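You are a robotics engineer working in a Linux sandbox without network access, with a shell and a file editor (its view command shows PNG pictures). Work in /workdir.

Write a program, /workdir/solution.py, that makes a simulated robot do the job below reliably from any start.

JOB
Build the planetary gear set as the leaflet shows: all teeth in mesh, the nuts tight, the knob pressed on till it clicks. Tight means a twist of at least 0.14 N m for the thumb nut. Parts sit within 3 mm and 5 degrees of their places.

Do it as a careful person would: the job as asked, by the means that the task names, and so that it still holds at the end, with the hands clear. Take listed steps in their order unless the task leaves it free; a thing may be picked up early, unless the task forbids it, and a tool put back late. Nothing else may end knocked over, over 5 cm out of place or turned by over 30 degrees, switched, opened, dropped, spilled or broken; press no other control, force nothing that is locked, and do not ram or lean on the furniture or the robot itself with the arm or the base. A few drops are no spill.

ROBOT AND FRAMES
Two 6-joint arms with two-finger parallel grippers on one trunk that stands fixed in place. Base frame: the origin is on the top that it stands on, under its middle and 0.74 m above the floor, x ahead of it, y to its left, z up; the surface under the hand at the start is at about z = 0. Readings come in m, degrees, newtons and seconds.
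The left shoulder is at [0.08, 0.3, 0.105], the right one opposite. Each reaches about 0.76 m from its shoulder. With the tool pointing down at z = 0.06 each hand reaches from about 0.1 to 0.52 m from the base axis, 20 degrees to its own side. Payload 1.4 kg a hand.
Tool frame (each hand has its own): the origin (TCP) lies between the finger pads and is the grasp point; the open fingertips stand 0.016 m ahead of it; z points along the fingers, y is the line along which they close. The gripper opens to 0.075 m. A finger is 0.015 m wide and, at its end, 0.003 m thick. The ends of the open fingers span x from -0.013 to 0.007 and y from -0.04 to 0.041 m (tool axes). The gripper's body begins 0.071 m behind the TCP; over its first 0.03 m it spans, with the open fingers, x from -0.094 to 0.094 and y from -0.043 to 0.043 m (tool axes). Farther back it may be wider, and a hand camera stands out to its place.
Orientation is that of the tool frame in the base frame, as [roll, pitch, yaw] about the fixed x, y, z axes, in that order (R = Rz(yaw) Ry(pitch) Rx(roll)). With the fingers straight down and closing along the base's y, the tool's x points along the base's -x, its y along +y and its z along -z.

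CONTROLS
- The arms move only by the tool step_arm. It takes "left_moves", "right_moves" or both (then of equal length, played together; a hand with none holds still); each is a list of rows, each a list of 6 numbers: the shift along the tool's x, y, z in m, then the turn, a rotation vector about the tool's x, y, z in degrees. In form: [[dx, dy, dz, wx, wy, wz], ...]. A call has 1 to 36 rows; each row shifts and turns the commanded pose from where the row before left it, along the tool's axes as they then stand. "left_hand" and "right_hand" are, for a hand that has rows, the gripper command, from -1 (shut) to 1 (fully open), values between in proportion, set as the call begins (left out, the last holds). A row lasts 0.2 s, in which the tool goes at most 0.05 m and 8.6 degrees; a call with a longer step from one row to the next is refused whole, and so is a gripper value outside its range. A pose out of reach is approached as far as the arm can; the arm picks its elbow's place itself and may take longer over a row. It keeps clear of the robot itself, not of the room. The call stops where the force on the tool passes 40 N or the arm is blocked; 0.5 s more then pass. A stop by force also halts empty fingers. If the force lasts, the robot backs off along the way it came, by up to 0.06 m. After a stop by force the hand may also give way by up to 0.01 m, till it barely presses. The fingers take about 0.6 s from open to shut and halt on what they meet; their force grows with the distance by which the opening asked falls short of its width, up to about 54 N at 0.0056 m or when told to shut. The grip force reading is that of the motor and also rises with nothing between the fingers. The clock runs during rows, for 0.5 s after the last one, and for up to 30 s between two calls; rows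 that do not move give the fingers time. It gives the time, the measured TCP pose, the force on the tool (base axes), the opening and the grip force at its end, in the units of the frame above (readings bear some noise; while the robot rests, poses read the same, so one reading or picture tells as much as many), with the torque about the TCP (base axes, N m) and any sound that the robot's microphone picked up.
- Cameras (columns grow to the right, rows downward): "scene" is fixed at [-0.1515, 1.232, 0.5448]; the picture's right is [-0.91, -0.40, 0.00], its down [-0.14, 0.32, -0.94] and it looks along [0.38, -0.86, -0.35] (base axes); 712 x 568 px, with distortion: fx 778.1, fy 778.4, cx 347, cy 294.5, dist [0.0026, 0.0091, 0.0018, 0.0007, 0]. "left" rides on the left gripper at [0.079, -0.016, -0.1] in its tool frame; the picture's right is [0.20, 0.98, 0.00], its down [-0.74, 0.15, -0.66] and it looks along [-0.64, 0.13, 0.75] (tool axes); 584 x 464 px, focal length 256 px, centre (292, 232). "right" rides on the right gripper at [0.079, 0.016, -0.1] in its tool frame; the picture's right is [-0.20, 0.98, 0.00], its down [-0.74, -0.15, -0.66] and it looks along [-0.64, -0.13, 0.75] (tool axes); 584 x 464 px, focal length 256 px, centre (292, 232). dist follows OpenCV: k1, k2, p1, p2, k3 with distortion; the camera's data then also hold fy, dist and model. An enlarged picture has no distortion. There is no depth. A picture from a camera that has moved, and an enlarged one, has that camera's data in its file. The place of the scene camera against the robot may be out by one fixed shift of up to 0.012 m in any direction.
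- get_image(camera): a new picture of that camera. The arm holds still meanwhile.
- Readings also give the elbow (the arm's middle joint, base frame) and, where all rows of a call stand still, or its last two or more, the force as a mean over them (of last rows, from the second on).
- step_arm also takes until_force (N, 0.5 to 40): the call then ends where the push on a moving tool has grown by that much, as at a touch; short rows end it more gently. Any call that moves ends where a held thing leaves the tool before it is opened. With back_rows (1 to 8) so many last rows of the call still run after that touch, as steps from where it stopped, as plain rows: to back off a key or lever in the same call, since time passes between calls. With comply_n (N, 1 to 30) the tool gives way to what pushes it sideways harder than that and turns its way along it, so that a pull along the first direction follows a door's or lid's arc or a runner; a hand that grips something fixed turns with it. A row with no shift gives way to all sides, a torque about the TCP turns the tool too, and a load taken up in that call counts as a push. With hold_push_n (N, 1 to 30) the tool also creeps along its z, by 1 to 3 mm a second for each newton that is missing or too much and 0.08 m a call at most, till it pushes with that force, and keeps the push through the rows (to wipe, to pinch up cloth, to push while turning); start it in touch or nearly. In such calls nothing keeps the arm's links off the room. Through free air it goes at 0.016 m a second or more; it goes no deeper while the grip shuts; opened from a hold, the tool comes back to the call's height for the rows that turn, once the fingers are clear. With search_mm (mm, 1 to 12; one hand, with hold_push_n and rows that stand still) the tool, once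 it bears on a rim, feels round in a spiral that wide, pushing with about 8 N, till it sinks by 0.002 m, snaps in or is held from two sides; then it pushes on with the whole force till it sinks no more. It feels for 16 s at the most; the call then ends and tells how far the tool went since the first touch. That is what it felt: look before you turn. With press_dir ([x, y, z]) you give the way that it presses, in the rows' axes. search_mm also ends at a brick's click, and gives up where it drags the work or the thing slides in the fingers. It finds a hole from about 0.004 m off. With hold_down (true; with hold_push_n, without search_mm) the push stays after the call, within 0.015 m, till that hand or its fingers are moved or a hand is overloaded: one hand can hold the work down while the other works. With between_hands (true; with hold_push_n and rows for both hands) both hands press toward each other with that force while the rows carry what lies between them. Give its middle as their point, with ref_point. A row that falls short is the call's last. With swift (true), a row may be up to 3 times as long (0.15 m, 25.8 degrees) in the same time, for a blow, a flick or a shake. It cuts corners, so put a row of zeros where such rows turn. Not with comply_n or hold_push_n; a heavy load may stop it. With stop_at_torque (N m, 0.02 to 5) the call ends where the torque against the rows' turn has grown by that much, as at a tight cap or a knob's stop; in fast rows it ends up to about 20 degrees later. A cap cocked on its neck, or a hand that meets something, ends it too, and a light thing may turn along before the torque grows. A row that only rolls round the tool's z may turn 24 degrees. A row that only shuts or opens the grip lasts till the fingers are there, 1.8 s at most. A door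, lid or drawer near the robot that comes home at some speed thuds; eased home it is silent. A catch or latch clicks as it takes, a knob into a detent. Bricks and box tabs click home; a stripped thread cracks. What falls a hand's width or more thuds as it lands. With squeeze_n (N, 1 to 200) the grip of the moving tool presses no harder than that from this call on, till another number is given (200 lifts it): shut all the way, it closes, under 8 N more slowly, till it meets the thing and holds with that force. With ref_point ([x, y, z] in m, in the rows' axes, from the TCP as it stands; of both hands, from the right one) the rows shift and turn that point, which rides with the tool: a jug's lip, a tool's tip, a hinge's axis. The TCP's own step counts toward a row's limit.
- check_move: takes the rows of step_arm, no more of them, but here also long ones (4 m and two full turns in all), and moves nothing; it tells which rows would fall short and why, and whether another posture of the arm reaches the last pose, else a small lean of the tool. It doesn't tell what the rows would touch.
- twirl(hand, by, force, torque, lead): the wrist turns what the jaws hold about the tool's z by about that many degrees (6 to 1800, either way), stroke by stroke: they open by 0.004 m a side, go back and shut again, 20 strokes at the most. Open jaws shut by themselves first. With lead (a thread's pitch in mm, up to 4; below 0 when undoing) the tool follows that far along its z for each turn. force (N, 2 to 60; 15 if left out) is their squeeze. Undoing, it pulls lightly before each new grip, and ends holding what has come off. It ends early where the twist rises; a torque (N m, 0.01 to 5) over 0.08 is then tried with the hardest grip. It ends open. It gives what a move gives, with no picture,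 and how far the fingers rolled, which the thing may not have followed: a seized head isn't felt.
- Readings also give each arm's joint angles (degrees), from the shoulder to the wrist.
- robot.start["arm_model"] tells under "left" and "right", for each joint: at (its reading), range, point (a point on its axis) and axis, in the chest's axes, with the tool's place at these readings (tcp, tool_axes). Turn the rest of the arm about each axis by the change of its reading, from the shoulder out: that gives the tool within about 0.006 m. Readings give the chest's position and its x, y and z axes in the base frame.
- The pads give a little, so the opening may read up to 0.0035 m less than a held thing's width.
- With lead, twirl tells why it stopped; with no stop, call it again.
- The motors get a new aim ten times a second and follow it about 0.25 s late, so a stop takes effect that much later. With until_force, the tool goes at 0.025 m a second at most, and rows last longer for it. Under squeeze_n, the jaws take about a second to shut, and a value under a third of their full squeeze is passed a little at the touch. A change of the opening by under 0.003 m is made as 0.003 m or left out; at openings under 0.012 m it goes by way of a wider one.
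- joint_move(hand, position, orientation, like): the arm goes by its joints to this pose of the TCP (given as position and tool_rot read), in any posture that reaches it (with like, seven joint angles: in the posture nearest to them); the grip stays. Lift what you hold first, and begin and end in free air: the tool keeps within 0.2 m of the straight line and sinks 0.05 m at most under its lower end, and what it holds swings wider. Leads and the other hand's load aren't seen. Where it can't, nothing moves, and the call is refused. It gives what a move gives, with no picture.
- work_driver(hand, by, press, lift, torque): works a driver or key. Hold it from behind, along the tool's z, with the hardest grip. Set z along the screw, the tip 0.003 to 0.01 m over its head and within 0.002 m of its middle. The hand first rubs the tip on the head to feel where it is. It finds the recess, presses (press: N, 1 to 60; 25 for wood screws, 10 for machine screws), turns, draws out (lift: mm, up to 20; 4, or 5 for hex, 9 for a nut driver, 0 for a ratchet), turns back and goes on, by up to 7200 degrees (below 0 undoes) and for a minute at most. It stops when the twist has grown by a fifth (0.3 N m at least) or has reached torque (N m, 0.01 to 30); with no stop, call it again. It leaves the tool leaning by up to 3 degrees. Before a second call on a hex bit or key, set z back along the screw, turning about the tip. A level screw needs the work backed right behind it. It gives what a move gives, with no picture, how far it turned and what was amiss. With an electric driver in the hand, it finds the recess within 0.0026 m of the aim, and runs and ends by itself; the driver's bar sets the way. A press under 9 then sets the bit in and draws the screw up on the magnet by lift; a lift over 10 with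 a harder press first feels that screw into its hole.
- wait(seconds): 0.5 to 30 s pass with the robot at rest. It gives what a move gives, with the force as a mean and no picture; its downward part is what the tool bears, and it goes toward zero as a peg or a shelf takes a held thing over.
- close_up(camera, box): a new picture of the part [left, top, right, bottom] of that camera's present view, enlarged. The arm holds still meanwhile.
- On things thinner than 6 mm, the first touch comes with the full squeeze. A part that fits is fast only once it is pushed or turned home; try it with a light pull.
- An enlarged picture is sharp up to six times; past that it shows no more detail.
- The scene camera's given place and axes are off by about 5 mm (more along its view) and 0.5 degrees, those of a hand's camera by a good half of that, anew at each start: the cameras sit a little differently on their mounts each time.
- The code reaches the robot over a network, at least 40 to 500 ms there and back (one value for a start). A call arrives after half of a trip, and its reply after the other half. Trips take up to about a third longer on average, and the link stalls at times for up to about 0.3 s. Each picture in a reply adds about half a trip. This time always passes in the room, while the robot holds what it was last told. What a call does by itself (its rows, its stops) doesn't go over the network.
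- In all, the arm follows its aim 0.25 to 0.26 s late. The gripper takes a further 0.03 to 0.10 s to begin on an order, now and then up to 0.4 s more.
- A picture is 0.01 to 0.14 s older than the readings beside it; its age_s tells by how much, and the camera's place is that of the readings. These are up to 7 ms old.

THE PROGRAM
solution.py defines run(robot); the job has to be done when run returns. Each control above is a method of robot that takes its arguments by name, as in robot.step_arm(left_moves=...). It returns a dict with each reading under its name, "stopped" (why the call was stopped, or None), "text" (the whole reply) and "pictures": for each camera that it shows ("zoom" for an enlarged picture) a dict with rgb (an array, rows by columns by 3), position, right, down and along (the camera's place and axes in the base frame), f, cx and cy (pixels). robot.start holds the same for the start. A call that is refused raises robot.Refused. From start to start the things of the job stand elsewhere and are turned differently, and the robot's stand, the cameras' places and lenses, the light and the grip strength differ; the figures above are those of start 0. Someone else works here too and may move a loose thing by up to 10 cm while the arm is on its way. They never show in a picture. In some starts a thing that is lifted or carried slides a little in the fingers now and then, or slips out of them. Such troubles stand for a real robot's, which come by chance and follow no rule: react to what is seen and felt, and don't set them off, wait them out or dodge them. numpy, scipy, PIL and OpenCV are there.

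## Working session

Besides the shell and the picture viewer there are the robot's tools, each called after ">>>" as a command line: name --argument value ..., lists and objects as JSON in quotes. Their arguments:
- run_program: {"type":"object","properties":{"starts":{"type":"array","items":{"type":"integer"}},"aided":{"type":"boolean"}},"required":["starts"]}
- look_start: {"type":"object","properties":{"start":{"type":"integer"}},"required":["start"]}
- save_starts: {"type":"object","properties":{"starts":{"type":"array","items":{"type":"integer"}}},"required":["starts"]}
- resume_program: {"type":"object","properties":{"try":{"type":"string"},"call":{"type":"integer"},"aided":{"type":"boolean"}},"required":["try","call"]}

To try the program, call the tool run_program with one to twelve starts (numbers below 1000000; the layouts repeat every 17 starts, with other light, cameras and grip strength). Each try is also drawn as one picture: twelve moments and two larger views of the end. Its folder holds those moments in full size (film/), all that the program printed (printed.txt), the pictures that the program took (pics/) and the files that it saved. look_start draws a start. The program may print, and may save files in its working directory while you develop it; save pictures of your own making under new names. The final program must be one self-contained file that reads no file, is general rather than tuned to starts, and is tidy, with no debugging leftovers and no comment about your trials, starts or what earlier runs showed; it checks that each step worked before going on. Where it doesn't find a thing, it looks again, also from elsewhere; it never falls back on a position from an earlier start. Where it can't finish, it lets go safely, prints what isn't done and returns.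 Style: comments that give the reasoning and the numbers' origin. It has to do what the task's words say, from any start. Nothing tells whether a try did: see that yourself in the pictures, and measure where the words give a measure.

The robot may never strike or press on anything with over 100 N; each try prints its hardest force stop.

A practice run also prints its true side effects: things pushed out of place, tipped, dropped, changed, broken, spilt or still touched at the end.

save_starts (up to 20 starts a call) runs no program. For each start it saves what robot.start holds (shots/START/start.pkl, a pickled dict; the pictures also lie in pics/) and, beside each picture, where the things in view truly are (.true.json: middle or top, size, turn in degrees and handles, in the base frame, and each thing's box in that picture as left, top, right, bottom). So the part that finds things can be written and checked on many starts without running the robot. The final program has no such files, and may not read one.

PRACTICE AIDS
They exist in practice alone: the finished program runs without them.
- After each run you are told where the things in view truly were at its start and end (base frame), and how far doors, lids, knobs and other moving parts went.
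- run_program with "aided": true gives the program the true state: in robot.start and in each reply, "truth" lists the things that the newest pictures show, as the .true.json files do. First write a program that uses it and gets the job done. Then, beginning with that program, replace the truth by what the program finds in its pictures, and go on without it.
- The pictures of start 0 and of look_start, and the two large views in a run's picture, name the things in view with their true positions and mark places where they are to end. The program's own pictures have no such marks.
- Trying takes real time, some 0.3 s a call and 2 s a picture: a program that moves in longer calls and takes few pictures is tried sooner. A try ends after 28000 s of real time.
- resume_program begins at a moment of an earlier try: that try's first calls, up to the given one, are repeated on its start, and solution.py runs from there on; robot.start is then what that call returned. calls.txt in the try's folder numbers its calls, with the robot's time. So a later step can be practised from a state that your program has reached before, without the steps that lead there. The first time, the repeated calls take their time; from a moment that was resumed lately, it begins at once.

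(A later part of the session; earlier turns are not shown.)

```bash
cd /workdir/dev; cat src/40_vision.py; sed -n 76,200p src/50_bench.py; cat src/55_calib.py
```

```text
# ---------------------------------------------------------------- pictures and edge fitting

# Brightness, red against green, and yellow against blue: an edge may show in any of them.
CHANNELS = np.array([[0.3, 0.5, 0.2], [0.7, -0.7, 0], [0.35, 0.35, -0.7]], np.float32).T


class Picture:
    """A hand camera's picture. Its place follows from the joint readings, so it improves with the calibration."""

    def __init__(self, arm, shot):
        self.arm, self.rgb, self.width = arm, shot["rgb"], arm.width
        self.f, self.centre = shot["f"], np.array([shot["cx"], shot["cy"]]) - 0.5
        self.size = np.array(self.rgb.shape[1::-1])
        q = inverse(arm.side, camera_frame(shot) @ inv(arm.given_mount))
        self.q = arm.q if q is None else q

    @property
    def tool(self):
        return self.arm.pose_at(self.q)

    @property
    def camera(self):
        return self.tool @ self.arm.mount

    def pixels(self, seen):
        """Pixels of points in the camera's frame."""
        return self.f * seen[..., :2] / np.maximum(seen[..., 2:], 1e-3) + self.centre

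    def project(self, points):
        return self.pixels(act(inv(self.camera), points))

    def ground(self, pixels, z=0.0):
        """Where the rays of these pixels meet the level z."""
        camera, pixels = self.camera, np.asarray(pixels, float)
        rays = np.concatenate([(pixels - self.centre) / self.f, np.ones_like(pixels[..., :1])], -1) @ camera[:3, :3].T
        return camera[:3, 3] + rays * (z - camera[2, 3]) / np.minimum(rays[..., 2:], -1e-3)

    def contains(self, pixels, border=2):
        return ((pixels > border) & (pixels < self.size - 1 - border)).all(-1)

    def silhouette(self, body):
        mask, view = np.zeros(self.rgb.shape[:2], np.uint8), inv(self.camera)
        for corners in body.corners:
            pixels = np.clip(self.pixels(act(view, corners)), -4000, 4000)
            cv2.fillConvexPoly(mask, cv2.convexHull(np.round(pixels * 16).astype(np.int32)), 1, shift=4)
        return mask


def photograph(arm, points):
    """The hand camera's view, enlarged round these points (by 6 at most, past which it gains no detail).

    A picture is older than its readings, so it is taken again if the arm had not come to rest.
    """
    whole = Picture(arm, arm.robot.start["pictures"][arm.name])
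    for _ in range(4):
        pixels = np.clip(whole.pixels(act(inv(arm.camera), points)), 0, whole.size)
        half = whole.size / 2 * np.clip((np.ptp(pixels, axis=0) / whole.size).max(), 1 / 6, 0.99)
        middle = np.clip((pixels.min(0) + pixels.max(0)) / 2, half, whole.size - half)
        box = np.r_[middle - half, middle + half].astype(int).tolist()
        picture = Picture(arm, arm.robot.close_up(camera=arm.name, box=box)["pictures"]["zoom"])
        drift, arm.q = norm((picture.tool - arm.pose)[:3, 3]), picture.q
        if drift < 0.002:
            break
    return picture


def overview(arm):
    """The upper half of the hand camera's view, which the fingers leave free, at twice the size."""
    tiles = [arm.robot.close_up(camera=arm.name, box=[x, 0, x + 292, 232])["pictures"]["zoom"] for x in (0, 292)]
    return Picture(arm, {**tiles[0], "rgb": np.hstack([tile["rgb"] for tile in tiles])})


def surroundings(shape, pose, margin):
    """Points that a picture has to hold in order to show the shape with this margin."""
    outline = circle(shape.radius + margin)
    return act(pose, np.vstack([lifted(outline, 0), lifted(outline, shape.height)]))


def sample(image, pixels):
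    return cv2.remap(image, pixels.astype(np.float32), None, cv2.INTER_LINEAR, borderMode=cv2.BORDER_REPLICATE)


def edge_candidates(image, pixels, normals, reach):
    """Offsets and strengths of the three strongest edges along each normal."""
    offsets = np.arange(-reach - 2, reach + 3.0)
    track = pixels[:, None] + offsets[:, None] * normals[:, None]
    sideways = (normals[:, ::-1] * [1, -1])[:, None]
    profile = sum(sample(image, track + k * sideways) for k in (-1.2, 0, 1.2)) / 3
    slope = norm(profile[:, 2:] - profile[:, :-2], axis=2) / 2
    before, here, after = slope[:, :-2], slope[:, 1:-1], slope[:, 2:]
    strength = np.where((here >= before) & (here > after), here, 0)
    place = offsets[2:-2] + 0.5 * (before - after) / np.minimum(before - 2 * here + after, -1e-6)
    best = np.argsort(-strength, 1)[:, :3]
    strength = np.take_along_axis(strength, best, 1)
    return np.where(strength > 0, np.take_along_axis(place, best, 1), 99), strength


def best_shift(image, pixels, normals, reach):
    """The shift in the picture that lays the model's edges on the most edges of like direction."""
    stride = max(1, reach // 14)
    smooth = cv2.GaussianBlur(image, (0, 0), 0.6 * stride)
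    gx, gy = cv2.Sobel(smooth, -1, 1, 0), cv2.Sobel(smooth, -1, 0, 1)
    weight = 1 / ((gx * gx + gy * gy).sum(2) + (40 / stride) ** 2)
    direction = np.dstack([(gx * gx - gy * gy).sum(2) * weight, 2 * (gx * gy).sum(2) * weight])
    steps = np.arange(-reach, reach + 1, stride)
    shifts = np.stack(np.meshgrid(steps, steps), -1).reshape(-1, 2)
    found = cv2.remap(direction, (pixels[:, None] + shifts).astype(np.float32), None, cv2.INTER_NEAREST)
    wanted = np.c_[normals[:, 0] ** 2 - normals[:, 1] ** 2, 2 * normals[:, 0] * normals[:, 1]]
    return shifts[(found * wanted[:, None]).sum(2).mean(0).argmax()]


class Fit:
    """Moves a shape from a guessed pose until its edges lie on those of a picture.

    doubt gives the guess's standard deviations along and about its own axes; search and reach (metres)
    bound the first sideways search and the edge search; cover holds whatever may hide the shape.
    quality is the share of the visible edge points that found an edge, count their number.
    """

    def __init__(self, picture, shape, guess, doubt, cover=(), search=0.0, reach=0.002):
        self.picture, self.shape = picture, shape
        self.cover = [] if cover is None else list(cover) + hand_groups(picture.tool, picture.width)
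        self.seen = first = inv(picture.camera) @ guess
        self.quality = self.count = 0
        image = cv2.GaussianBlur(picture.rgb.astype(np.float32), (0, 0), 0.8) @ CHANNELS
        scale = picture.f / max(first[2, 3], 0.05)
        if search:
            points, pixels, normals = self.visible_edges()
            if len(points) < 12:
                return
            self.seen = shift(*best_shift(image, pixels, normals, int(search * scale)) / scale, 0) @ first
        prior = np.diag(1 / np.square(doubt))
        for span in np.geomspace(np.clip(reach * scale, 4, 24), 3, 3).round().astype(int):
            points, pixels, normals = self.visible_edges()
            if len(points) < 12:
                return
            offsets, strength = edge_candidates(image, pixels, normals, span)
            trust = strength ** 2.5 / (strength ** 2 + 25) / 4
            for spread in np.geomspace(span / 2, max(span / 6, 0.8), 5):
                seen = act(self.seen, points)
                misses = offsets - ((picture.pixels(seen) - pixels) * normals).sum(1)[:, None]
                weights = trust * np.exp(-0.5 * (misses / spread) ** 2)
                weights /= weights.sum(1, keepdims=True) + 0.1
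                push = picture.f / seen[:, 2:] * np.c_[normals, -(normals * seen[:, :2]).sum(1) / seen[:, 2]]
                push = push @ self.seen[:3, :3]
                slopes = np.c_[push, np.cross(points, push)] / (2 * spread)
                self.information = (slopes.T * weights.sum(1)) @ slopes
                pull = slopes.T @ (weights * misses).sum(1) / (2 * spread) - prior @ to_vector(inv(first) @ self.seen)
                self.seen = self.seen @ to_pose(np.linalg.solve(self.information + prior, pull))
        self.points, self.support = points, weights.sum(1)
        self.quality, self.count = np.mean(self.support > 0.5), len(points)

    @property
    def pose(self):
        return self.picture.camera @ self.seen

    def visible_edges(self):
        """The edge points in view: in the shape's frame, as pixels, and their normals in the picture."""
        picture, pose = self.picture, self.pose
        edges = self.shape.edges(inv(self.seen)[:3, 3])
        edges = edges[picture.contains(picture.pixels(act(self.seen, edges[:, :3])))]
        body = Body((self.shape.screens, pose), *self.cover)
        edges = edges[~body.hides(act(pose, edges[:, :3]), picture.camera[:3, 3])]
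        pixels = picture.pixels(act(self.seen, edges[:, :3]))
        along = picture.pixels(act(self.seen, edges[:, :3] + 1e-4 * edges[:, 3:])) - pixels
        return edges[:, :3], pixels, along[:, ::-1] * [1, -1] / (norm(along, axis=1)[:, None] + 1e-12)


PRESENT = 0.45  # a part that is there fits with a quality of 0.55 to 1, one that isn't with 0.35 at most


def outline_ring(picture, guess, doubt):
    """The ring's rough pose, from how far the largest teal patch extends in each direction."""
    teal = (log_colours(picture.rgb)[..., 0] < -0.3).astype(np.uint8)
    patches = cv2.findContours(cv2.morphologyEx(teal, cv2.MORPH_OPEN, np.ones((3, 3))), cv2.RETR_EXTERNAL, cv2.CHAIN_APPROX_SIMPLE)[0]
    if not patches:
        return guess
    pixels, ways = max(patches, key=cv2.contourArea)[:, 0], circle(1, 36)
    ways = ways[picture.contains(pixels[(pixels @ ways.T).argmax(0)], 3)]
    rims = np.vstack([lifted(circle(RING.radius, 90), z) for z in (0, RING.height)])

    def misses(x):
        extent = (picture.project(act(guess @ to_pose(x), rims)) @ ways.T).max(0)
        return np.r_[(extent - (pixels @ ways.T).max(0)) / 3, x / doubt]

    return guess @ to_pose(least_squares(misses, np.zeros(6), x_scale=doubt, loss="soft_l1").x)


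def fit_any_turn(picture, shape, guess, doubt, cover=(), search=0.0):
    """The best fit from first guesses whose teeth or lobes stand 3 mm apart."""
    count = int(np.clip(np.ceil(shape.period * shape.radius / 0.003), 1, 12))
    starts = [(guess, search)]
    if shape is RING:  # a slight lean puts its rim so far off that the edges would be mixed up
        starts.append((outline_ring(picture, guess, doubt), 0.0))
    fits = [Fit(picture, shape, pose @ turn(2, wrap(k / count, 1) * shape.period), doubt, cover, first)
            for pose, first in starts for k in range(count)]
    return max(fits, key=lambda fit: fit.quality)


def leeway(shape, place, lean):
    """The doubt about a part's pose: of its place, of its lean, and of its turn if that shows."""
    return [place] * 3 + [lean + 0.3 * shape.radius] * 2 + [0.2 if shape.period else 1e-4]
            return printed[:, :len(face)].mean(1) - behind.mean(1) + before.mean(1) + beside.mean(1)

        best = -np.inf, None, None
        for yaw in rad(np.arange(-90, 91, 4)):
            places = stand + spun(grid(0.3, 0.012) + (0.4, 0), yaw)
            scores = score(places, yaw)
            best = max(best, (scores.max(), places[scores.argmax()], yaw), key=lambda found: found[0])
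        for yaw in best[2] + rad(np.arange(-4, 4.1, 1)):
            places = best[1] + grid(0.018, 0.003)
            scores = score(places, yaw)
            best = max(best, (scores.max(), places[scores.argmax()], yaw), key=lambda found: found[0])
        return standing(*best[1], 0, best[2]) if best[0] > 1.6 else None


class Room:
    """Measures how clear one arm, with its fingers at this width and this load, is of the given obstacles.

    The robot's own guard keeps its links and hands apart, but knows nothing of the load.
    """

    UPPER = Body((LINKS[0], np.eye(4)))

    def __init__(self, arm, things, robot, width, load=None):
        self.arm, self.obstacles, self.robot = arm, Body(*things, *robot), Body(*robot)
        groups = hand_groups(np.eye(4), width) + [(CAMERA, np.eye(4))]
        carried = [(load.shape.solids, load.pose)] if load else []
        self.hand, self.ends, self.bulk = Body(*groups, *carried), Body(*groups[:2], *carried).points, Body(*groups[2:]).points
        self.foot = Body((FOOT, shift(*arm.base, 0)))

    def posed(self, q):
        """The upper arm's frame, the tool's frame, and points all over the arm from its elbow on."""
        frames = links(self.arm.side, q + self.arm.offset)
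        tool = frames[-1] @ self.arm.skew
        points = [act(tool, self.hand.points)] + [act(pose, link[0].points) for pose, link in zip(frames[1:], LINKS[1:])]
        return frames[0], tool, np.vstack(points)

    def gap(self, q, limit=0.03):
        """Least distance, up to limit: from any obstacle, of the hand's body from the table, of its ends from its own arm."""
        upper, tool, points = self.posed(q)
        gap = min(limit, act(tool, self.bulk)[:, 2].min())
        for body, near in ((self.foot, act(tool, self.ends)), (self.UPPER, act(inv(upper) @ tool, self.ends)),
                           (self.obstacles, points), (self.hand, act(inv(tool), self.obstacles.points))):
            gap = body.distance(near, gap) if gap > -0.004 else gap
        return gap

    def allows(self, path):
        """Whether the guard would let the arm follow these joint angles. It is asked only near the robot itself."""
        for a, b in zip(path, path[1:]):
            for upper, tool, points in (self.posed(q) for q in np.linspace(a, b, 4)):
                bulk = act(tool, self.bulk)
                if min(self.foot.distance(bulk, 0.05), self.UPPER.distance(act(inv(upper), bulk), 0.03) + 0.02,
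                       self.robot.distance(points, 0.05)) < 0.04:
                    return self.arm.permits(path)
        return True

    def height(self, q):
        return act(self.arm.pose_at(q), self.hand.points)[:, 2].min()

    def route(self, goal):
        """Joint-space legs to the goal that keep clear of everything and stay above the loose parts."""
        start = self.arm.q
        gap = min(0.025, self.gap(start), self.gap(goal)) - 0.003
        height = min(0.08, self.height(start), self.height(goal)) - 0.004

        def detours(q):
            raised = [np.r_[q[0], max(q[1] - rad(lift), LEAN_BACK), q[2:]] for lift in (8, 16)]
            return [[]] + [[via] for via in raised + [tucked(q)]] + [[raised[0], tucked(q)]]

        known = {}

        def clear(a, b):
            key = a.tobytes(), b.tobytes()
            if key not in known:
                count = 2 + int(np.abs((b - a) * (0.5, 0.5, 0.4, 0.25, 0.2, 0.15)).sum() / 0.015)
                shares = sorted(np.arange(1, count + 1) / count, key=lambda share: abs(share - 0.5))
                known[key] = all(self.height(q) > height and self.gap(q, gap + 0.001) > gap for q in a + np.outer(shares, b - a))
            return known[key]

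        paths = [[start] + out + back[::-1] + [goal] for out in detours(start) for back in detours(goal)]
        doubtful = None
        for path in sorted(paths, key=lambda path: np.abs(np.diff(path, axis=0)).sum()):
            if all(clear(a, b) for a, b in zip(path, path[1:])):
                if self.allows(path):
                    return path[1:]
                doubtful = doubtful or path[1:]
        return doubtful


def tucked(q):
    """The arm drawn in over its own foot, the hand 0.25 m up: above the parts and short of the leaflet."""
    return np.r_[q[0], LEAN_BACK, rad([90, 85, 90]), q[5]]


# No camera sees what stands behind the arms, so they neither lean far back nor swing far out.
LEAN_BACK, OUTWARD = rad(-15), -60
PARKED = tucked(rad([OUTWARD, 0, 0, 0, 0, 0]))

# ---------------------------------------------------------------- calibration
# The hands lie some degrees from where they are read. Constant errors of the joint readings and a small
# skew of the hand explain that to about 0.8 mm and 0.25 degrees; views of the stand reveal them.

LOOSE = (0.02, 0.02, 0.04, 0.06, 0.06, 0.15)  # doubt about a pose seen with an uncalibrated arm


def calibrate(arms, fits):
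    """Sets the arms' errors so that all these fits of the stand agree, and gives the stand's pose."""
    first = standing(*fits[0].pose[:2, 3], 0, yaw_of(fits[0].pose))
    floor = np.diag(np.square([0.0008] * 3 + [0.004] * 3))
    weights = [np.linalg.cholesky(np.linalg.inv(4 * np.linalg.inv(fit.information + np.eye(6)) + floor)).T for fit in fits]
    doubt = np.tile([0.035] * 6 + [0.002] * 3 + [0.007] * 3, len(arms))

    def misses(x):
        for arm, errors in zip(arms, x[3:].reshape(-1, 12)):
            arm.offset, arm.skew = errors[:6], to_pose(errors[6:])
        view = inv(first @ standing(x[0], x[1], 0, x[2]))
        return np.concatenate([weight @ to_vector(view @ fit.pose) for weight, fit in zip(weights, fits)] + [x[3:] / doubt])

    start = np.concatenate([np.zeros(3)] + [np.r_[arm.offset, to_vector(arm.skew)] for arm in arms])
    x = least_squares(misses, start, x_scale=0.01, loss="soft_l1", f_scale=2, max_nfev=15).x
    misses(x)
    return first @ standing(x[0], x[1], 0, x[2])


def fit_stand_anyhow(picture, pose, cover=()):
    """The square plate leaves four ways for the posts to stand: all are fitted, the best first."""
    fits = [Fit(picture, STAND, pose @ turn(2, k * TAU / 4), LOOSE, cover, reach=0.02) for k in range(4)]
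    fits = [Fit(picture, STAND, fit.pose, LOOSE, cover, reach=0.005) for fit in fits]
    return sorted(fits, key=lambda fit: -fit.quality)


def measure_mount(arm):
    """Finds the open fingertips in their own camera, which sits some millimetres off its given place."""
    shape, doubt = jaws_shape(arm.width), [0.003] * 3 + [0.001] * 3
    given = inv(arm.given_mount)
    picture = photograph(arm, act(arm.camera @ given, shape.lines[:, :3] * (1.5, 1.25, 1.5)))
    fit = Fit(picture, shape, picture.camera @ given, doubt, None, search=0.009, reach=0.004)
    fit = Fit(picture, shape, fit.pose, doubt, None)
    if fit.quality > arm.mount_quality:
        # The camera stays where the calibration has it; it is the tool that moves.
        arm.skew, arm.mount, arm.mount_quality = arm.skew @ arm.mount @ fit.seen, inv(fit.seen), fit.quality


def viewpoints(room, target, chance, count):
    """Random joint angles, well clear of everything, from which the target shows above the fingertips.

    What lies close to the arm's foot can only be brought into the sides of the picture.
    """
    arm, found = room.arm, []
    for aside in (0, 0.35, 0.7, 0.8):
        for _ in range(4000):
            rotation = hand_pose((0, 0, 0), chance.uniform(0, TAU), chance.uniform(-0.3, 0.8)) @ turn(0, chance.uniform(-0.5, 0.5))
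            sight = np.array([chance.choice([-aside, aside]), -0.45, 1])
            distance = chance.uniform(0.2, 0.3 + 0.4 * norm(target[:2] - arm.base) + 0.1 * aside)
            pose = frame(position=target - act(rotation @ arm.mount, distance * sight / norm(sight))) @ rotation
            q = arm.joints(pose, rad(6)) if pose[2, 3] > 0.13 and len(found) < count else None
            if q is not None and q[1] > LEAN_BACK and room.gap(q, 0.04) >= 0.04:
                found.append((q, distance))
        if len(found) > count / 4:
            break
    return found


def telling_views(room, stand, chance, count):
    """Joint angles for views of the stand, each picked for what it adds to the knowledge of the arm's errors."""
    arm, views = room.arm, []
    for q, distance in viewpoints(room, stand[:3, 3] + 0.03 * UP, chance, 120):
        seen = inv(stand) @ arm.pose_at(q)
        nudged = [arm.pose_at(q + 1e-4 * unit) for unit in np.eye(6)]
        nudged += [arm.pose_at(q) @ to_pose(1e-4 * unit) for unit in np.eye(6)]
        nudged += [standing(*1e-4 * unit) @ arm.pose_at(q) for unit in np.eye(4)[[0, 1, 3]]]
        slopes = np.array([to_vector(inv(stand) @ other @ inv(seen)) for other in nudged]).T / 1e-4
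        views.append((q, slopes / np.array([0.0008] * 3 + [0.004] * 3)[:, None] * min(1, 0.27 / distance)))
    known, picked = np.diag(1 / np.square([0.035] * 6 + [0.002] * 3 + [0.007] * 3 + [0.1] * 3)), []
    while views and len(picked) < count:
        q, slopes = views.pop(int(np.argmax([np.linalg.slogdet(known + slopes.T @ slopes)[1] for _, slopes in views])))
        known += slopes.T @ slopes
        picked.append(q)
    return sorted(picked, key=lambda q: q[5])
```

```bash
cd /workdir; cp solution.py dev/solution_038.py; grep -n "open(\|LOG\|truth\|import " solution.py; awk 'length>135' solution.py | wc -l; md5sum solution.py
```

```text
12:import contextlib
13:import itertools
15:import cv2
16:import numpy as np
17:from scipy.optimize import least_squares
18:from scipy.spatial import ConvexHull
19:from scipy.spatial.transform import Rotation
3
50f6ab1435174c52567fe4a74ec3aee2  solution.py
```

>>> run_program --starts '[119,120,121,122,123,124,125,126,127,128,129,130]' --aided false

```text
start 119: the program ran to its end; ended at 1987 s after 950 calls; force stops 0; side effects: none; picture: runs/038_start119/film.png
truly, at the start (base frame, m): gear stand middle [0.32, 0.087, 0.038], turned -87.0 degrees; short spacer middle [0.435, 0.359, 0.004], turned -168.0 degrees; sealed bearing middle [0.42, 0.491, 0.004], turned 102.0 degrees; planet gear middle [0.343, 0.309, 0.011], turned -128.0 degrees; sun gear middle [0.254, 0.222, 0.019], turned 26.0 degrees; long spacer middle [0.247, -0.126, 0.013], turned 120.0 degrees; short spacer middle [0.33, 0.201, 0.004], turned 150.0 degrees; sealed bearing middle [0.203, 0.444, 0.004], turned -86.0 degrees; ring gear middle [0.366, -0.306, 0.009], turned 55.0 degrees; planet gear middle [0.181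, 0.219, 0.011], turned -20.0 degrees; long spacer middle [0.274, -0.174, 0.013], turned 106.0 degrees; short spacer middle [0.401, -0.061, 0.004], turned -57.0 degrees; sealed bearing middle [0.45, 0.271, 0.004], turned 144.0 degrees; planet gear middle [0.455, 0.097, 0.011], turned 20.0 degrees; long spacer middle [0.182, -0.164, 0.013], turned 70.0 degrees; carrier plate middle [0.168, 0.018, 0.004], turned 15.0 degrees
truly, at the end (base frame, m): gear stand middle [0.32, 0.087, 0.038], turned -87.0 degrees; short spacer middle [0.3, 0.117, 0.018], turned -90.0 degrees; sealed bearing middle [0.304, 0.055, 0.025], turned -19.0 degrees; planet gear middle [0.3, 0.117, 0.033], turned -163.0 degrees; sun gear middle [0.32, 0.087, 0.041], turned 39.0 degrees; long spacer middle [0.356, 0.089, 0.042], turned 138.0 degrees; short spacer middle [0.356, 0.09, 0.018], turned 128.0 degrees; ring gear middle [0.321, 0.087, 0.031], turned 56.0 degrees; planet gear middle [0.356, 0.09, 0.033], turned -9.0 degrees; long spacer middle [0.304, 0.055, 0.042], turned 109.0 degrees; short spacer middle [0.303, 0.055, 0.018], turned 2.0 degrees; sealed bearing middle [0.3, 0.117, 0.025], turned -91.0 degrees; planet gear middle [0.304, 0.054, 0.033], turned -110.0 degrees; long spacer middle [0.3, 0.117, 0.042], turned 103.0 degrees; carrier plate middle [0.315, 0.094, 0.059], turned 34.0 degrees; thumb nut middle [0.304, 0.055, 0.071], turned -157.0 degrees
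Trying again: the short spacer is not as it was seen
The gear set is built: nuts tight, knob clicked on.

start 120: the program ran to its end; ended at 2026 s after 1130 calls; force stops 0; side effects: none; picture: runs/038_start120/film.png
truly, at the start (base frame, m): gear stand middle [0.463, -0.307, 0.038], turned -46.0 degrees; sealed bearing middle [0.221, -0.179, 0.004], turned 16.0 degrees; planet gear middle [0.285, -0.241, 0.011], turned -33.0 degrees; sun gear middle [0.298, -0.126, 0.019], turned 164.0 degrees; long spacer middle [0.439, -0.12, 0.013], turned 83.0 degrees; short spacer middle [0.159, -0.271, 0.004], turned -176.0 degrees; sealed bearing middle [0.385, -0.078, 0.004], turned 89.0 degrees; ring gear middle [0.823, -0.399, 0.009], turned -176.0 degrees; planet gear middle [0.366, 0.089, 0.011], turned -140.0 degrees; long spacer middle [0.377, -0.387, 0.013], turned 61.0 degrees; short spacer middle [0.361, -0.253, 0.004], turned -8.0 degrees; sealed bearing middle [0.38, -0.157, 0.004], turned 13.0 degrees; planet gear middle [0.099, -0.134, 0.011], turned -143.0 degrees; long spacer middle [0.685, -0.431, 0.013], turned 170.0 degrees; carrier plate middle [0.287, -0.495, 0.004], turned 143.0 degrees; thumb nut middle [0.476, -0.478, 0.007], turned -177.0 degrees
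truly, at the end (base frame, m): gear stand middle [0.464, -0.309, 0.038], turned -45.0 degrees; planet gear middle [0.49, -0.283, 0.033], turned -32.0 degrees; sun gear middle [0.464, -0.309, 0.041], turned 64.0 degrees; long spacer middle [0.474, -0.343, 0.042], turned -175.0 degrees; ring gear middle [0.465, -0.308, 0.031], turned 178.0 degrees; planet gear middle [0.474, -0.343, 0.033], turned 150.0 degrees; long spacer middle [0.43, -0.3, 0.042], turned 89.0 degrees; planet gear middle [0.43, -0.299, 0.033], turned 148.0 degrees; long spacer middle [0.49, -0.283, 0.042], turned -178.0 degrees; carrier plate middle [0.455, -0.306, 0.059], turned 75.0 degrees; thumb nut middle [0.49, -0.283, 0.071], turned 4.0 degrees; thumb nut middle [0.474, -0.343, 0.071], turned 178.0 degrees; thumb nut middle [0.43, -0.299, 0.071], turned -130.0 degrees; hand knob middle [0.464, -0.309, 0.073], turned 91.0 degrees; leaflet middle [-0.167, 0.575, 0.133], turned -45.0 degrees; leaflet middle [0.121, 0.864, 0.133], turned 135.0 degrees
Trying again: the fingers do not get down round the planet gear
Trying again: the fingers do not get down round the planet gear
Trying again: the right arm can't reach
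The gear set is built: nuts tight, knob clicked on.

start 121: the program ran to its end; ended at 1665 s after 1144 calls; force stops 0; side effects: none; picture: runs/038_start121/film.png
truly, at the start (base frame, m): gear stand middle [0.446, -0.383, 0.038], turned -48.0 degrees; short spacer middle [0.331, -0.106, 0.004], turned -27.0 degrees; sealed bearing middle [0.356, -0.507, 0.004], turned -44.0 degrees; planet gear middle [0.12, -0.207, 0.011], turned 122.0 degrees; sun gear middle [0.211, -0.212, 0.019], turned -54.0 degrees; long spacer middle [0.273, -0.46, 0.013], turned -59.0 degrees; short spacer middle [0.377, -0.287, 0.004], turned -77.0 degrees; sealed bearing middle [0.193, -0.123, 0.004], turned -26.0 degrees; ring gear middle [0.615, -0.499, 0.009], turned -44.0 degrees; planet gear middle [0.302, 0.019, 0.011], turned -84.0 degrees; long spacer middle [0.319, -0.438, 0.013], turned 14.0 degrees; short spacer middle [0.558, -0.293, 0.004], turned -21.0 degrees; sealed bearing middle [0.466, -0.212, 0.004], turned -83.0 degrees; planet gear middle [0.304, -0.299, 0.011], turned 65.0 degrees; long spacer middle [0.452, -0.545, 0.013], turned 131.0 degrees; carrier plate middle [0.522, -0.678, 0.004], turned 150.0 degrees
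truly, at the end (base frame, m): gear stand middle [0.446, -0.383, 0.038], turned -48.0 degrees; planet gear middle [0.412, -0.371, 0.033], turned 68.0 degrees; sun gear middle [0.446, -0.383, 0.041], turned 21.0 degrees; long spacer middle [0.473, -0.359, 0.042], turned -47.0 degrees; ring gear middle [0.447, -0.382, 0.031], turned 137.0 degrees; planet gear middle [0.454, -0.418, 0.033], turned -58.0 degrees; long spacer middle [0.412, -0.371, 0.042], turned 26.0 degrees; planet gear middle [0.473, -0.359, 0.033], turned 70.0 degrees; long spacer middle [0.453, -0.418, 0.042], turned 143.0 degrees; carrier plate middle [0.448, -0.391, 0.059], turned -168.0 degrees; thumb nut middle [0.473, -0.359, 0.071], turned 57.0 degrees; thumb nut middle [0.453, -0.418, 0.071], turned -83.0 degrees; thumb nut middle [0.412, -0.372, 0.071], turned -58.0 degrees; hand knob middle [0.446, -0.383, 0.073], turned 177.0 degrees; leaflet middle [0.121, 0.793, 0.133], turned 135.0 degrees; leaflet middle [-0.167, 0.505, 0.133], turned -45.0 degrees
Trying again: the planet gear lies badly in the fingers
Trying again: the right arm can't reach
The gear set is built: nuts tight, knob clicked on.

start 122: the program ran to its end; ended at 1552 s after 855 calls; force stops 0; side effects: none; picture: runs/038_start122/film.png
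truly, at the start (base frame, m): gear stand middle [0.336, -0.434, 0.038], turned 64.0 degrees; short spacer middle [0.216, -0.054, 0.004], turned -173.0 degrees; sealed bearing middle [0.272, -0.012, 0.004], turned 36.0 degrees; planet gear middle [0.082, -0.121, 0.011], turned -13.0 degrees; sun gear middle [0.491, -0.061, 0.019], turned -121.0 degrees; long spacer middle [0.283, -0.208, 0.013], turned 167.0 degrees; short spacer middle [0.37, -0.192, 0.004], turned 2.0 degrees; sealed bearing middle [0.334, -0.268, 0.004], turned 99.0 degrees; ring gear middle [0.426, -0.652, 0.009], turned 161.0 degrees; long spacer middle [0.13, -0.454, 0.013], turned 42.0 degrees; sealed bearing middle [0.508, 0.017, 0.004], turned -110.0 degrees; planet gear middle [0.42, -0.187, 0.011], turned -84.0 degrees; long spacer middle [0.407, -0.247, 0.013], turned 148.0 degrees; carrier plate middle [0.152, -0.369, 0.004], turned 92.0 degrees; thumb nut middle [0.147, -0.511, 0.007], turned -43.0 degrees; thumb nut middle [0.25, -0.626, 0.007], turned 79.0 degrees
truly, at the end (base frame, m): gear stand middle [0.336, -0.434, 0.038], turned 64.0 degrees; planet gear middle [0.338, -0.47, 0.033], turned 177.0 degrees; sun gear middle [0.336, -0.434, 0.041], turned -150.0 degrees; long spacer middle [0.338, -0.47, 0.042], turned 98.0 degrees; ring gear middle [0.335, -0.434, 0.031], turned -179.0 degrees; planet gear middle [0.304, -0.418, 0.033], turned -80.0 degrees; long spacer middle [0.304, -0.418, 0.042], turned 82.0 degrees; sealed bearing middle [0.365, -0.414, 0.025], turned -175.0 degrees; planet gear middle [0.365, -0.415, 0.033], turned -3.0 degrees; carrier plate middle [0.336, -0.443, 0.059], turned -177.0 degrees; thumb nut middle [0.303, -0.418, 0.071], turned -11.0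 degrees; thumb nut middle [0.338, -0.47, 0.071], turned 109.0 degrees; thumb nut middle [0.366, -0.414, 0.071], turned -57.0 degrees; hand knob middle [0.336, -0.434, 0.073], turned -176.0 degrees; purple tray middle [0.19, 0.425, 0.014], turned -93.0 degrees; leaflet middle [0.489, 0.725, 0.133], turned -90.0 degrees
The gear set is built: nuts tight, knob clicked on.

start 123: the program ran to its end; ended at 1757 s after 1000 calls; force stops 0; side effects: none; picture: runs/038_start123/film.png
truly, at the start (base frame, m): gear stand middle [0.324, -0.179, 0.038], turned -45.0 degrees; short spacer middle [0.23, -0.345, 0.004], turned -161.0 degrees; sealed bearing middle [0.448, -0.065, 0.004], turned 166.0 degrees; planet gear middle [0.16, 0.064, 0.011], turned 100.0 degrees; sun gear middle [0.061, 0.057, 0.019], turned 10.0 degrees; long spacer middle [0.347, 0.017, 0.013], turned -146.0 degrees; short spacer middle [0.155, -0.131, 0.004], turned -97.0 degrees; sealed bearing middle [0.285, -0.047, 0.004], turned -125.0 degrees; ring gear middle [0.703, -0.347, 0.009], turned 22.0 degrees; planet gear middle [0.068, -0.087, 0.011], turned -30.0 degrees; long spacer middle [0.162, -0.028, 0.013], turned -157.0 degrees; short spacer middle [0.239, 0.177, 0.004], turned -124.0 degrees; sealed bearing middle [0.001, -0.118, 0.004], turned -59.0 degrees; planet gear middle [0.142, 0.226, 0.011], turned 171.0 degrees; long spacer middle [0.268, -0.362, 0.013], turned -178.0 degrees; carrier plate middle [0.47, -0.376, 0.004], turned -114.0 degrees
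truly, at the end (base frame, m): gear stand middle [0.323, -0.177, 0.038], turned -44.0 degrees; planet gear middle [0.289, -0.169, 0.033], turned 52.0 degrees; sun gear middle [0.323, -0.177, 0.041], turned -16.0 degrees; long spacer middle [0.334, -0.212, 0.042], turned -86.0 degrees; ring gear middle [0.324, -0.177, 0.031], turned 29.0 degrees; planet gear middle [0.348, -0.151, 0.033], turned -76.0 degrees; long spacer middle [0.289, -0.169, 0.042], turned 161.0 degrees; planet gear middle [0.333, -0.212, 0.033], turned 52.0 degrees; carrier plate middle [0.325, -0.185, 0.059], turned -164.0 degrees; thumb nut middle [0.333, -0.212, 0.071], turned -124.0 degrees; thumb nut middle [0.288, -0.169, 0.071], turned 111.0 degrees; thumb nut middle [0.348, -0.151, 0.071], turned 17.0 degrees; hand knob middle [0.323, -0.177, 0.073], turned -164.0 degrees
The gear set is built: nuts tight, knob clicked on.

start 124: the program ran to its end; ended at 2032 s after 1126 calls; force stops 0; side effects: none; picture: runs/038_start124/film.png
truly, at the start (base frame, m): gear stand middle [0.416, -0.268, 0.038], turned -43.0 degrees; short spacer middle [0.484, -0.142, 0.004], turned 146.0 degrees; sealed bearing middle [0.28, -0.15, 0.004], turned 178.0 degrees; planet gear middle [0.133, -0.207, 0.011], turned -112.0 degrees; sun gear middle [0.361, 0.078, 0.019], turned 68.0 degrees; long spacer middle [0.557, -0.305, 0.013], turned 70.0 degrees; short spacer middle [0.314, -0.077, 0.004], turned -154.0 degrees; sealed bearing middle [0.245, -0.189, 0.004], turned 91.0 degrees; ring gear middle [0.77, -0.479, 0.009], turned 31.0 degrees; planet gear middle [0.321, -0.435, 0.011], turned -2.0 degrees; long spacer middle [0.514, -0.164, 0.013], turned 7.0 degrees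; short spacer middle [0.203, -0.325, 0.004], turned -1.0 degrees; sealed bearing middle [0.583, -0.268, 0.004], turned -163.0 degrees; planet gear middle [0.38, -0.11, 0.011], turned 131.0 degrees; long spacer middle [0.387, -0.405, 0.013], turned 150.0 degrees; carrier plate middle [0.643, -0.63, 0.004], turned 88.0 degrees
truly, at the end (base frame, m): gear stand middle [0.416, -0.268, 0.038], turned -43.0 degrees; planet gear middle [0.441, -0.241, 0.033], turned -108.0 degrees; sun gear middle [0.416, -0.268, 0.041], turned 31.0 degrees; long spacer middle [0.426, -0.302, 0.042], turned 40.0 degrees; ring gear middle [0.418, -0.266, 0.031], turned 8.0 degrees; planet gear middle [0.382, -0.259, 0.033], turned 17.0 degrees; long spacer middle [0.382, -0.259, 0.042], turned -8.0 degrees; planet gear middle [0.427, -0.302, 0.033], turned 98.0 degrees; long spacer middle [0.441, -0.241, 0.042], turned 151.0 degrees; carrier plate middle [0.407, -0.265, 0.059], turned 77.0 degrees; thumb nut middle [0.426, -0.302, 0.071], turned 172.0 degrees; thumb nut middle [0.381, -0.259, 0.071], turned -114.0 degrees; thumb nut middle [0.441, -0.241, 0.071], turned 82.0 degrees; hand knob middle [0.416, -0.268, 0.073], turned 137.0 degrees; leaflet middle [-0.167, 0.575, 0.133], turned -45.0 degrees; leaflet middle [0.121, 0.864, 0.133], turned 135.0 degrees
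The gear set is built: nuts tight, knob clicked on.

start 125: the program ran to its end; ended at 1667 s after 1108 calls; force stops 0; side effects: none; picture: runs/038_start125/film.png
truly, at the start (base frame, m): gear stand middle [0.38, -0.3, 0.038], turned -42.0 degrees; short spacer middle [0.292, -0.197, 0.004], turned 113.0 degrees; sealed bearing middle [0.16, 0.055, 0.004], turned 36.0 degrees; planet gear middle [0.237, -0.084, 0.011], turned -41.0 degrees; sun gear middle [0.22, 0.028, 0.019], turned -48.0 degrees; long spacer middle [0.457, -0.455, 0.013], turned -26.0 degrees; short spacer middle [0.471, -0.407, 0.004], turned -36.0 degrees; sealed bearing middle [0.119, -0.061, 0.004], turned 167.0 degrees; ring gear middle [0.652, -0.437, 0.009], turned -144.0 degrees; planet gear middle [0.217, -0.165, 0.011], turned 30.0 degrees; long spacer middle [0.332, -0.45, 0.013], turned 172.0 degrees; short spacer middle [0.539, -0.397, 0.004], turned -66.0 degrees; sealed bearing middle [0.253, -0.348, 0.004], turned -70.0 degrees; planet gear middle [0.134, -0.368, 0.011], turned 20.0 degrees; long spacer middle [0.451, -0.159, 0.013], turned -155.0 degrees; carrier plate middle [0.416, -0.576, 0.004], turned -178.0 degrees
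truly, at the end (base frame, m): gear stand middle [0.38, -0.301, 0.038], turned -42.0 degrees; planet gear middle [0.345, -0.293, 0.033], turned -93.0 degrees; sun gear middle [0.379, -0.301, 0.041], turned -64.0 degrees; long spacer middle [0.391, -0.335, 0.042], turned -114.0 degrees; ring gear middle [0.381, -0.3, 0.031], turned 6.0 degrees; planet gear middle [0.404, -0.274, 0.033], turned 12.0 degrees; long spacer middle [0.404, -0.273, 0.042], turned -155.0 degrees; planet gear middle [0.391, -0.335, 0.033], turned 40.0 degrees; long spacer middle [0.345, -0.293, 0.042], turned -94.0 degrees; carrier plate middle [0.385, -0.294, 0.059], turned -42.0 degrees; thumb nut middle [0.391, -0.335, 0.071], turned 28.0 degrees; thumb nut middle [0.404, -0.274, 0.071], turned 53.0 degrees; thumb nut middle [0.344, -0.293, 0.071], turned 73.0 degrees; hand knob middle [0.379, -0.301, 0.073], turned 108.0 degrees; leaflet middle [0.05, 0.864, 0.133], turned 135.0 degrees; leaflet middle [-0.238, 0.575, 0.133], turned -45.0 degrees
Trying again: the planet gear has to be taken another way
Trying again: the planet gear has to be taken another way
Trying again: the planet gear has to be taken another way
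The gear set is built: nuts tight, knob clicked on.

start 126: the program ran to its end; ended at 1653 s after 898 calls; force stops 0; side effects: none; picture: runs/038_start126/film.png
truly, at the start (base frame, m): gear stand middle [0.372, 0.195, 0.038], turned 176.0 degrees; short spacer middle [0.186, 0.04, 0.004], turned -61.0 degrees; sealed bearing middle [0.188, 0.299, 0.004], turned 151.0 degrees; planet gear middle [0.385, 0.343, 0.011], turned -97.0 degrees; sun gear middle [0.423, 0.595, 0.019], turned -83.0 degrees; short spacer middle [0.151, 0.169, 0.004], turned -89.0 degrees; sealed bearing middle [0.213, 0.423, 0.004], turned -107.0 degrees; ring gear middle [0.408, -0.209, 0.009], turned 14.0 degrees; planet gear middle [0.128, 0.454, 0.011], turned -156.0 degrees; long spacer middle [0.17, 0.095, 0.013], turned -95.0 degrees; sealed bearing middle [0.437, 0.479, 0.004], turned 30.0 degrees; planet gear middle [0.268, 0.335, 0.011], turned 108.0 degrees; long spacer middle [0.487, -0.038, 0.013], turned -114.0 degrees; carrier plate middle [0.354, 0.025, 0.004], turned -97.0 degrees; thumb nut middle [0.225, 0.164, 0.007], turned 73.0 degrees; thumb nut middle [0.231, 0.226, 0.007], turned 65.0 degrees
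truly, at the end (base frame, m): gear stand middle [0.372, 0.195, 0.038], turned 176.0 degrees; planet gear middle [0.342, 0.215, 0.033], turned -111.0 degrees; sun gear middle [0.371, 0.195, 0.041], turned 21.0 degrees; ring gear middle [0.372, 0.195, 0.031], turned 117.0 degrees; planet gear middle [0.37, 0.16, 0.033], turned 121.0 degrees; long spacer middle [0.37, 0.159, 0.042], turned -68.0 degrees; sealed bearing middle [0.342, 0.215, 0.025], turned 55.0 degrees; planet gear middle [0.404, 0.211, 0.033], turned 67.0 degrees; carrier plate middle [0.379, 0.2, 0.059], turned -64.0 degrees; thumb nut middle [0.404, 0.211, 0.071], turned 101.0 degrees; thumb nut middle [0.369, 0.159, 0.071], turned 97.0 degrees; thumb nut middle [0.342, 0.215, 0.071], turned -73.0 degrees; hand knob middle [0.371, 0.195, 0.073], turned 131.0 degrees
The gear set is built: nuts tight, knob clicked on.

start 127: the program ran to its end; ended at 1602 s after 940 calls; force stops 0; side effects: none; picture: runs/038_start127/film.png
truly, at the start (base frame, m): gear stand middle [0.398, -0.385, 0.038], turned 34.0 degrees; short spacer middle [0.388, -0.192, 0.004], turned 48.0 degrees; sealed bearing middle [0.225, -0.163, 0.004], turned 139.0 degrees; planet gear middle [0.175, -0.341, 0.011], turned 54.0 degrees; sun gear middle [0.071, -0.149, 0.019], turned -156.0 degrees; long spacer middle [0.48, -0.151, 0.013], turned -32.0 degrees; short spacer middle [0.264, -0.291, 0.004], turned -87.0 degrees; sealed bearing middle [0.52, -0.26, 0.004], turned 44.0 degrees; ring gear middle [0.712, -0.446, 0.009], turned -41.0 degrees; planet gear middle [0.469, -0.225, 0.011], turned -48.0 degrees; long spacer middle [0.31, -0.245, 0.013], turned -32.0 degrees; short spacer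 middle [0.537, -0.424, 0.004], turned 8.0 degrees; sealed bearing middle [0.341, -0.174, 0.004], turned 132.0 degrees; planet gear middle [0.416, -0.125, 0.011], turned -3.0 degrees; long spacer middle [0.479, -0.512, 0.013], turned -9.0 degrees; carrier plate middle [0.533, -0.611, 0.004], turned -99.0 degrees
truly, at the end (base frame, m): gear stand middle [0.398, -0.385, 0.038], turned 34.0 degrees; planet gear middle [0.378, -0.355, 0.033], turned 89.0 degrees; sun gear middle [0.398, -0.385, 0.041], turned 118.0 degrees; long spacer middle [0.382, -0.417, 0.042], turned 4.0 degrees; ring gear middle [0.397, -0.385, 0.031], turned -117.0 degrees; planet gear middle [0.434, -0.383, 0.033], turned -92.0 degrees; planet gear middle [0.382, -0.417, 0.033], turned -41.0 degrees; long spacer middle [0.434, -0.382, 0.042], turned 10.0 degrees; carrier plate middle [0.407, -0.384, 0.059], turned -86.0 degrees; thumb nut middle [0.378, -0.355, 0.071], turned -81.0 degrees; thumb nut middle [0.434, -0.382, 0.071], turned -5.0 degrees; thumb nut middle [0.382, -0.417, 0.071], turned -156.0 degrees; hand knob middle [0.398, -0.385, 0.073], turned 4.0 degrees; leaflet middle [-0.167, 0.575, 0.133], turned -45.0 degrees; leaflet middle [0.121, 0.864, 0.133], turned 135.0 degrees
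The gear set is built: nuts tight, knob clicked on.

start 128: the program ran to its end; ended at 1796 s after 1216 calls; force stops 0; side effects: none; picture: runs/038_start128/film.png
truly, at the start (base frame, m): gear stand middle [0.187, -0.414, 0.038], turned 66.0 degrees; short spacer middle [0.267, -0.528, 0.004], turned -11.0 degrees; sealed bearing middle [0.436, -0.293, 0.004], turned 124.0 degrees; planet gear middle [0.035, -0.144, 0.011], turned -71.0 degrees; sun gear middle [0.376, -0.16, 0.019], turned -76.0 degrees; long spacer middle [0.357, -0.43, 0.013], turned -160.0 degrees; short spacer middle [0.171, -0.062, 0.004], turned -52.0 degrees; sealed bearing middle [0.433, -0.391, 0.004], turned 61.0 degrees; ring gear middle [0.749, -0.456, 0.009], turned 20.0 degrees; planet gear middle [0.313, -0.306, 0.011], turned 152.0 degrees; long spacer middle [0.469, -0.451, 0.013], turned -91.0 degrees; short spacer middle [0.358, -0.227, 0.004], turned -17.0 degrees; sealed bearing middle [0.215, -0.027, 0.004], turned -90.0 degrees; planet gear middle [0.213, -0.134, 0.011], turned -166.0 degrees; long spacer middle [0.461, -0.534, 0.013], turned -90.0 degrees; carrier plate middle [0.568, -0.553, 0.004], turned -107.0 degrees
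truly, at the end (base frame, m): gear stand middle [0.187, -0.415, 0.038], turned 66.0 degrees; planet gear middle [0.154, -0.4, 0.033], turned 179.0 degrees; sun gear middle [0.187, -0.415, 0.041], turned -109.0 degrees; ring gear middle [0.188, -0.414, 0.031], turned -15.0 degrees; planet gear middle [0.216, -0.393, 0.033], turned 129.0 degrees; long spacer middle [0.192, -0.451, 0.042], turned -43.0 degrees; planet gear middle [0.191, -0.45, 0.033], turned 102.0 degrees; long spacer middle [0.217, -0.393, 0.042], turned -72.0 degrees; carrier plate middle [0.193, -0.409, 0.059], turned -54.0 degrees; thumb nut middle [0.216, -0.393, 0.071], turned -3.0 degrees; thumb nut middle [0.191, -0.451, 0.071], turned -124.0 degrees; thumb nut middle [0.154, -0.4, 0.071], turned 97.0 degrees; hand knob middle [0.187, -0.415, 0.073], turned -69.0 degrees; leaflet middle [0.05, 0.793, 0.133], turned 135.0 degrees; leaflet middle [-0.238, 0.505, 0.133], turned -45.0 degrees
The gear set is built: nuts tight, knob clicked on.

start 129: the program ran to its end; ended at 1825 s after 1023 calls; force stops 0; side effects: none; picture: runs/038_start129/film.png
truly, at the start (base frame, m): gear stand middle [0.349, -0.331, 0.038], turned -47.0 degrees; short spacer middle [0.209, -0.275, 0.004], turned 26.0 degrees; sealed bearing middle [0.415, -0.22, 0.004], turned 90.0 degrees; planet gear middle [0.178, -0.121, 0.011], turned -2.0 degrees; sun gear middle [0.019, -0.09, 0.019], turned 30.0 degrees; long spacer middle [0.616, -0.542, 0.013], turned 16.0 degrees; short spacer middle [0.103, -0.051, 0.004], turned -112.0 degrees; sealed bearing middle [0.217, -0.378, 0.004], turned 48.0 degrees; ring gear middle [0.663, -0.426, 0.009], turned -28.0 degrees; planet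 gear middle [0.312, -0.132, 0.011], turned -10.0 degrees; long spacer middle [0.464, -0.559, 0.013], turned 161.0 degrees; short spacer middle [0.444, -0.498, 0.004], turned -96.0 degrees; sealed bearing middle [0.165, -0.256, 0.004], turned 8.0 degrees; planet gear middle [0.259, -0.072, 0.011], turned -95.0 degrees; long spacer middle [0.43, -0.414, 0.013], turned 65.0 degrees; carrier plate middle [0.231, -0.484, 0.004], turned 55.0 degrees
truly, at the end (base frame, m): gear stand middle [0.349, -0.331, 0.038], turned -47.0 degrees; planet gear middle [0.375, -0.306, 0.033], turned -67.0 degrees; sun gear middle [0.348, -0.331, 0.041], turned 73.0 degrees; long spacer middle [0.357, -0.365, 0.042], turned 44.0 degrees; ring gear middle [0.35, -0.33, 0.031], turned -54.0 degrees; planet gear middle [0.315, -0.32, 0.033], turned -44.0 degrees; long spacer middle [0.315, -0.32, 0.042], turned -171.0 degrees; planet gear middle [0.358, -0.365, 0.033], turned -142.0 degrees; long spacer middle [0.375, -0.306, 0.042], turned 124.0 degrees; carrier plate middle [0.35, -0.34, 0.059], turned -167.0 degrees; thumb nut middle [0.357, -0.366, 0.071], turned 44.0 degrees; thumb nut middle [0.375, -0.306, 0.071], turned -171.0 degrees; thumb nut middle [0.314, -0.32, 0.071], turned 168.0 degrees; hand knob middle [0.348, -0.331, 0.073], turned -77.0 degrees; leaflet middle [0.015, 0.828, 0.133], turned 135.0 degrees
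Trying again: the ring gear lies badly in the fingers
The gear set is built: nuts tight, knob clicked on.

start 130: the program ran to its end; ended at 1776 s after 970 calls; force stops 0; side effects: none; picture: runs/038_start130/film.png
truly, at the start (base frame, m): gear stand middle [0.31, 0.164, 0.038], turned -97.0 degrees; short spacer middle [0.429, 0.22, 0.004], turned 124.0 degrees; sealed bearing middle [0.407, 0.279, 0.004], turned -174.0 degrees; planet gear middle [0.458, 0.528, 0.011], turned 19.0 degrees; sun gear middle [0.34, 0.515, 0.019], turned -22.0 degrees; long spacer middle [0.182, 0.172, 0.013], turned -161.0 degrees; short spacer middle [0.445, 0.078, 0.004], turned -42.0 degrees; sealed bearing middle [0.365, 0.434, 0.004], turned -56.0 degrees; ring gear middle [0.39, -0.171, 0.009], turned 170.0 degrees; planet gear middle [0.403, 0.348, 0.011], turned -108.0 degrees; long spacer middle [0.265, -0.132, 0.013], turned -51.0 degrees; short spacer middle [0.449, 0.162, 0.004], turned -167.0 degrees; sealed bearing middle [0.262, 0.387, 0.004], turned 108.0 degrees; planet gear middle [0.243, 0.322, 0.011], turned 96.0 degrees; long spacer middle [0.11, 0.098, 0.013], turned -127.0 degrees; thumb nut middle [0.299, 0.026, 0.007], turned 149.0 degrees
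truly, at the end (base frame, m): gear stand middle [0.31, 0.164, 0.038], turned -96.0 degrees; short spacer middle [0.346, 0.16, 0.018], turned 151.0 degrees; sealed bearing middle [0.289, 0.135, 0.025], turned 140.0 degrees; planet gear middle [0.289, 0.135, 0.033], turned -123.0 degrees; sun gear middle [0.31, 0.164, 0.041], turned -73.0 degrees; long spacer middle [0.346, 0.16, 0.042], turned -120.0 degrees; short spacer middle [0.289, 0.135, 0.018], turned 16.0 degrees; sealed bearing middle [0.296, 0.196, 0.025], turned -42.0 degrees; ring gear middle [0.311, 0.163, 0.031], turned 168.0 degrees; planet gear middle [0.296, 0.196, 0.033], turned -153.0 degrees; long spacer middle [0.289, 0.135, 0.042], turned -26.0 degrees; short spacer middle [0.296, 0.196, 0.018], turned -65.0 degrees; planet gear middle [0.346, 0.16, 0.033], turned 54.0 degrees; long spacer middle [0.296, 0.196, 0.042], turned -70.0 degrees; carrier plate middle [0.306, 0.172, 0.059], turned 23.0 degrees; thumb nut middle [0.346, 0.16, 0.071], turned 175.0 degrees
The gear set is built: nuts tight, knob clicked on.
```

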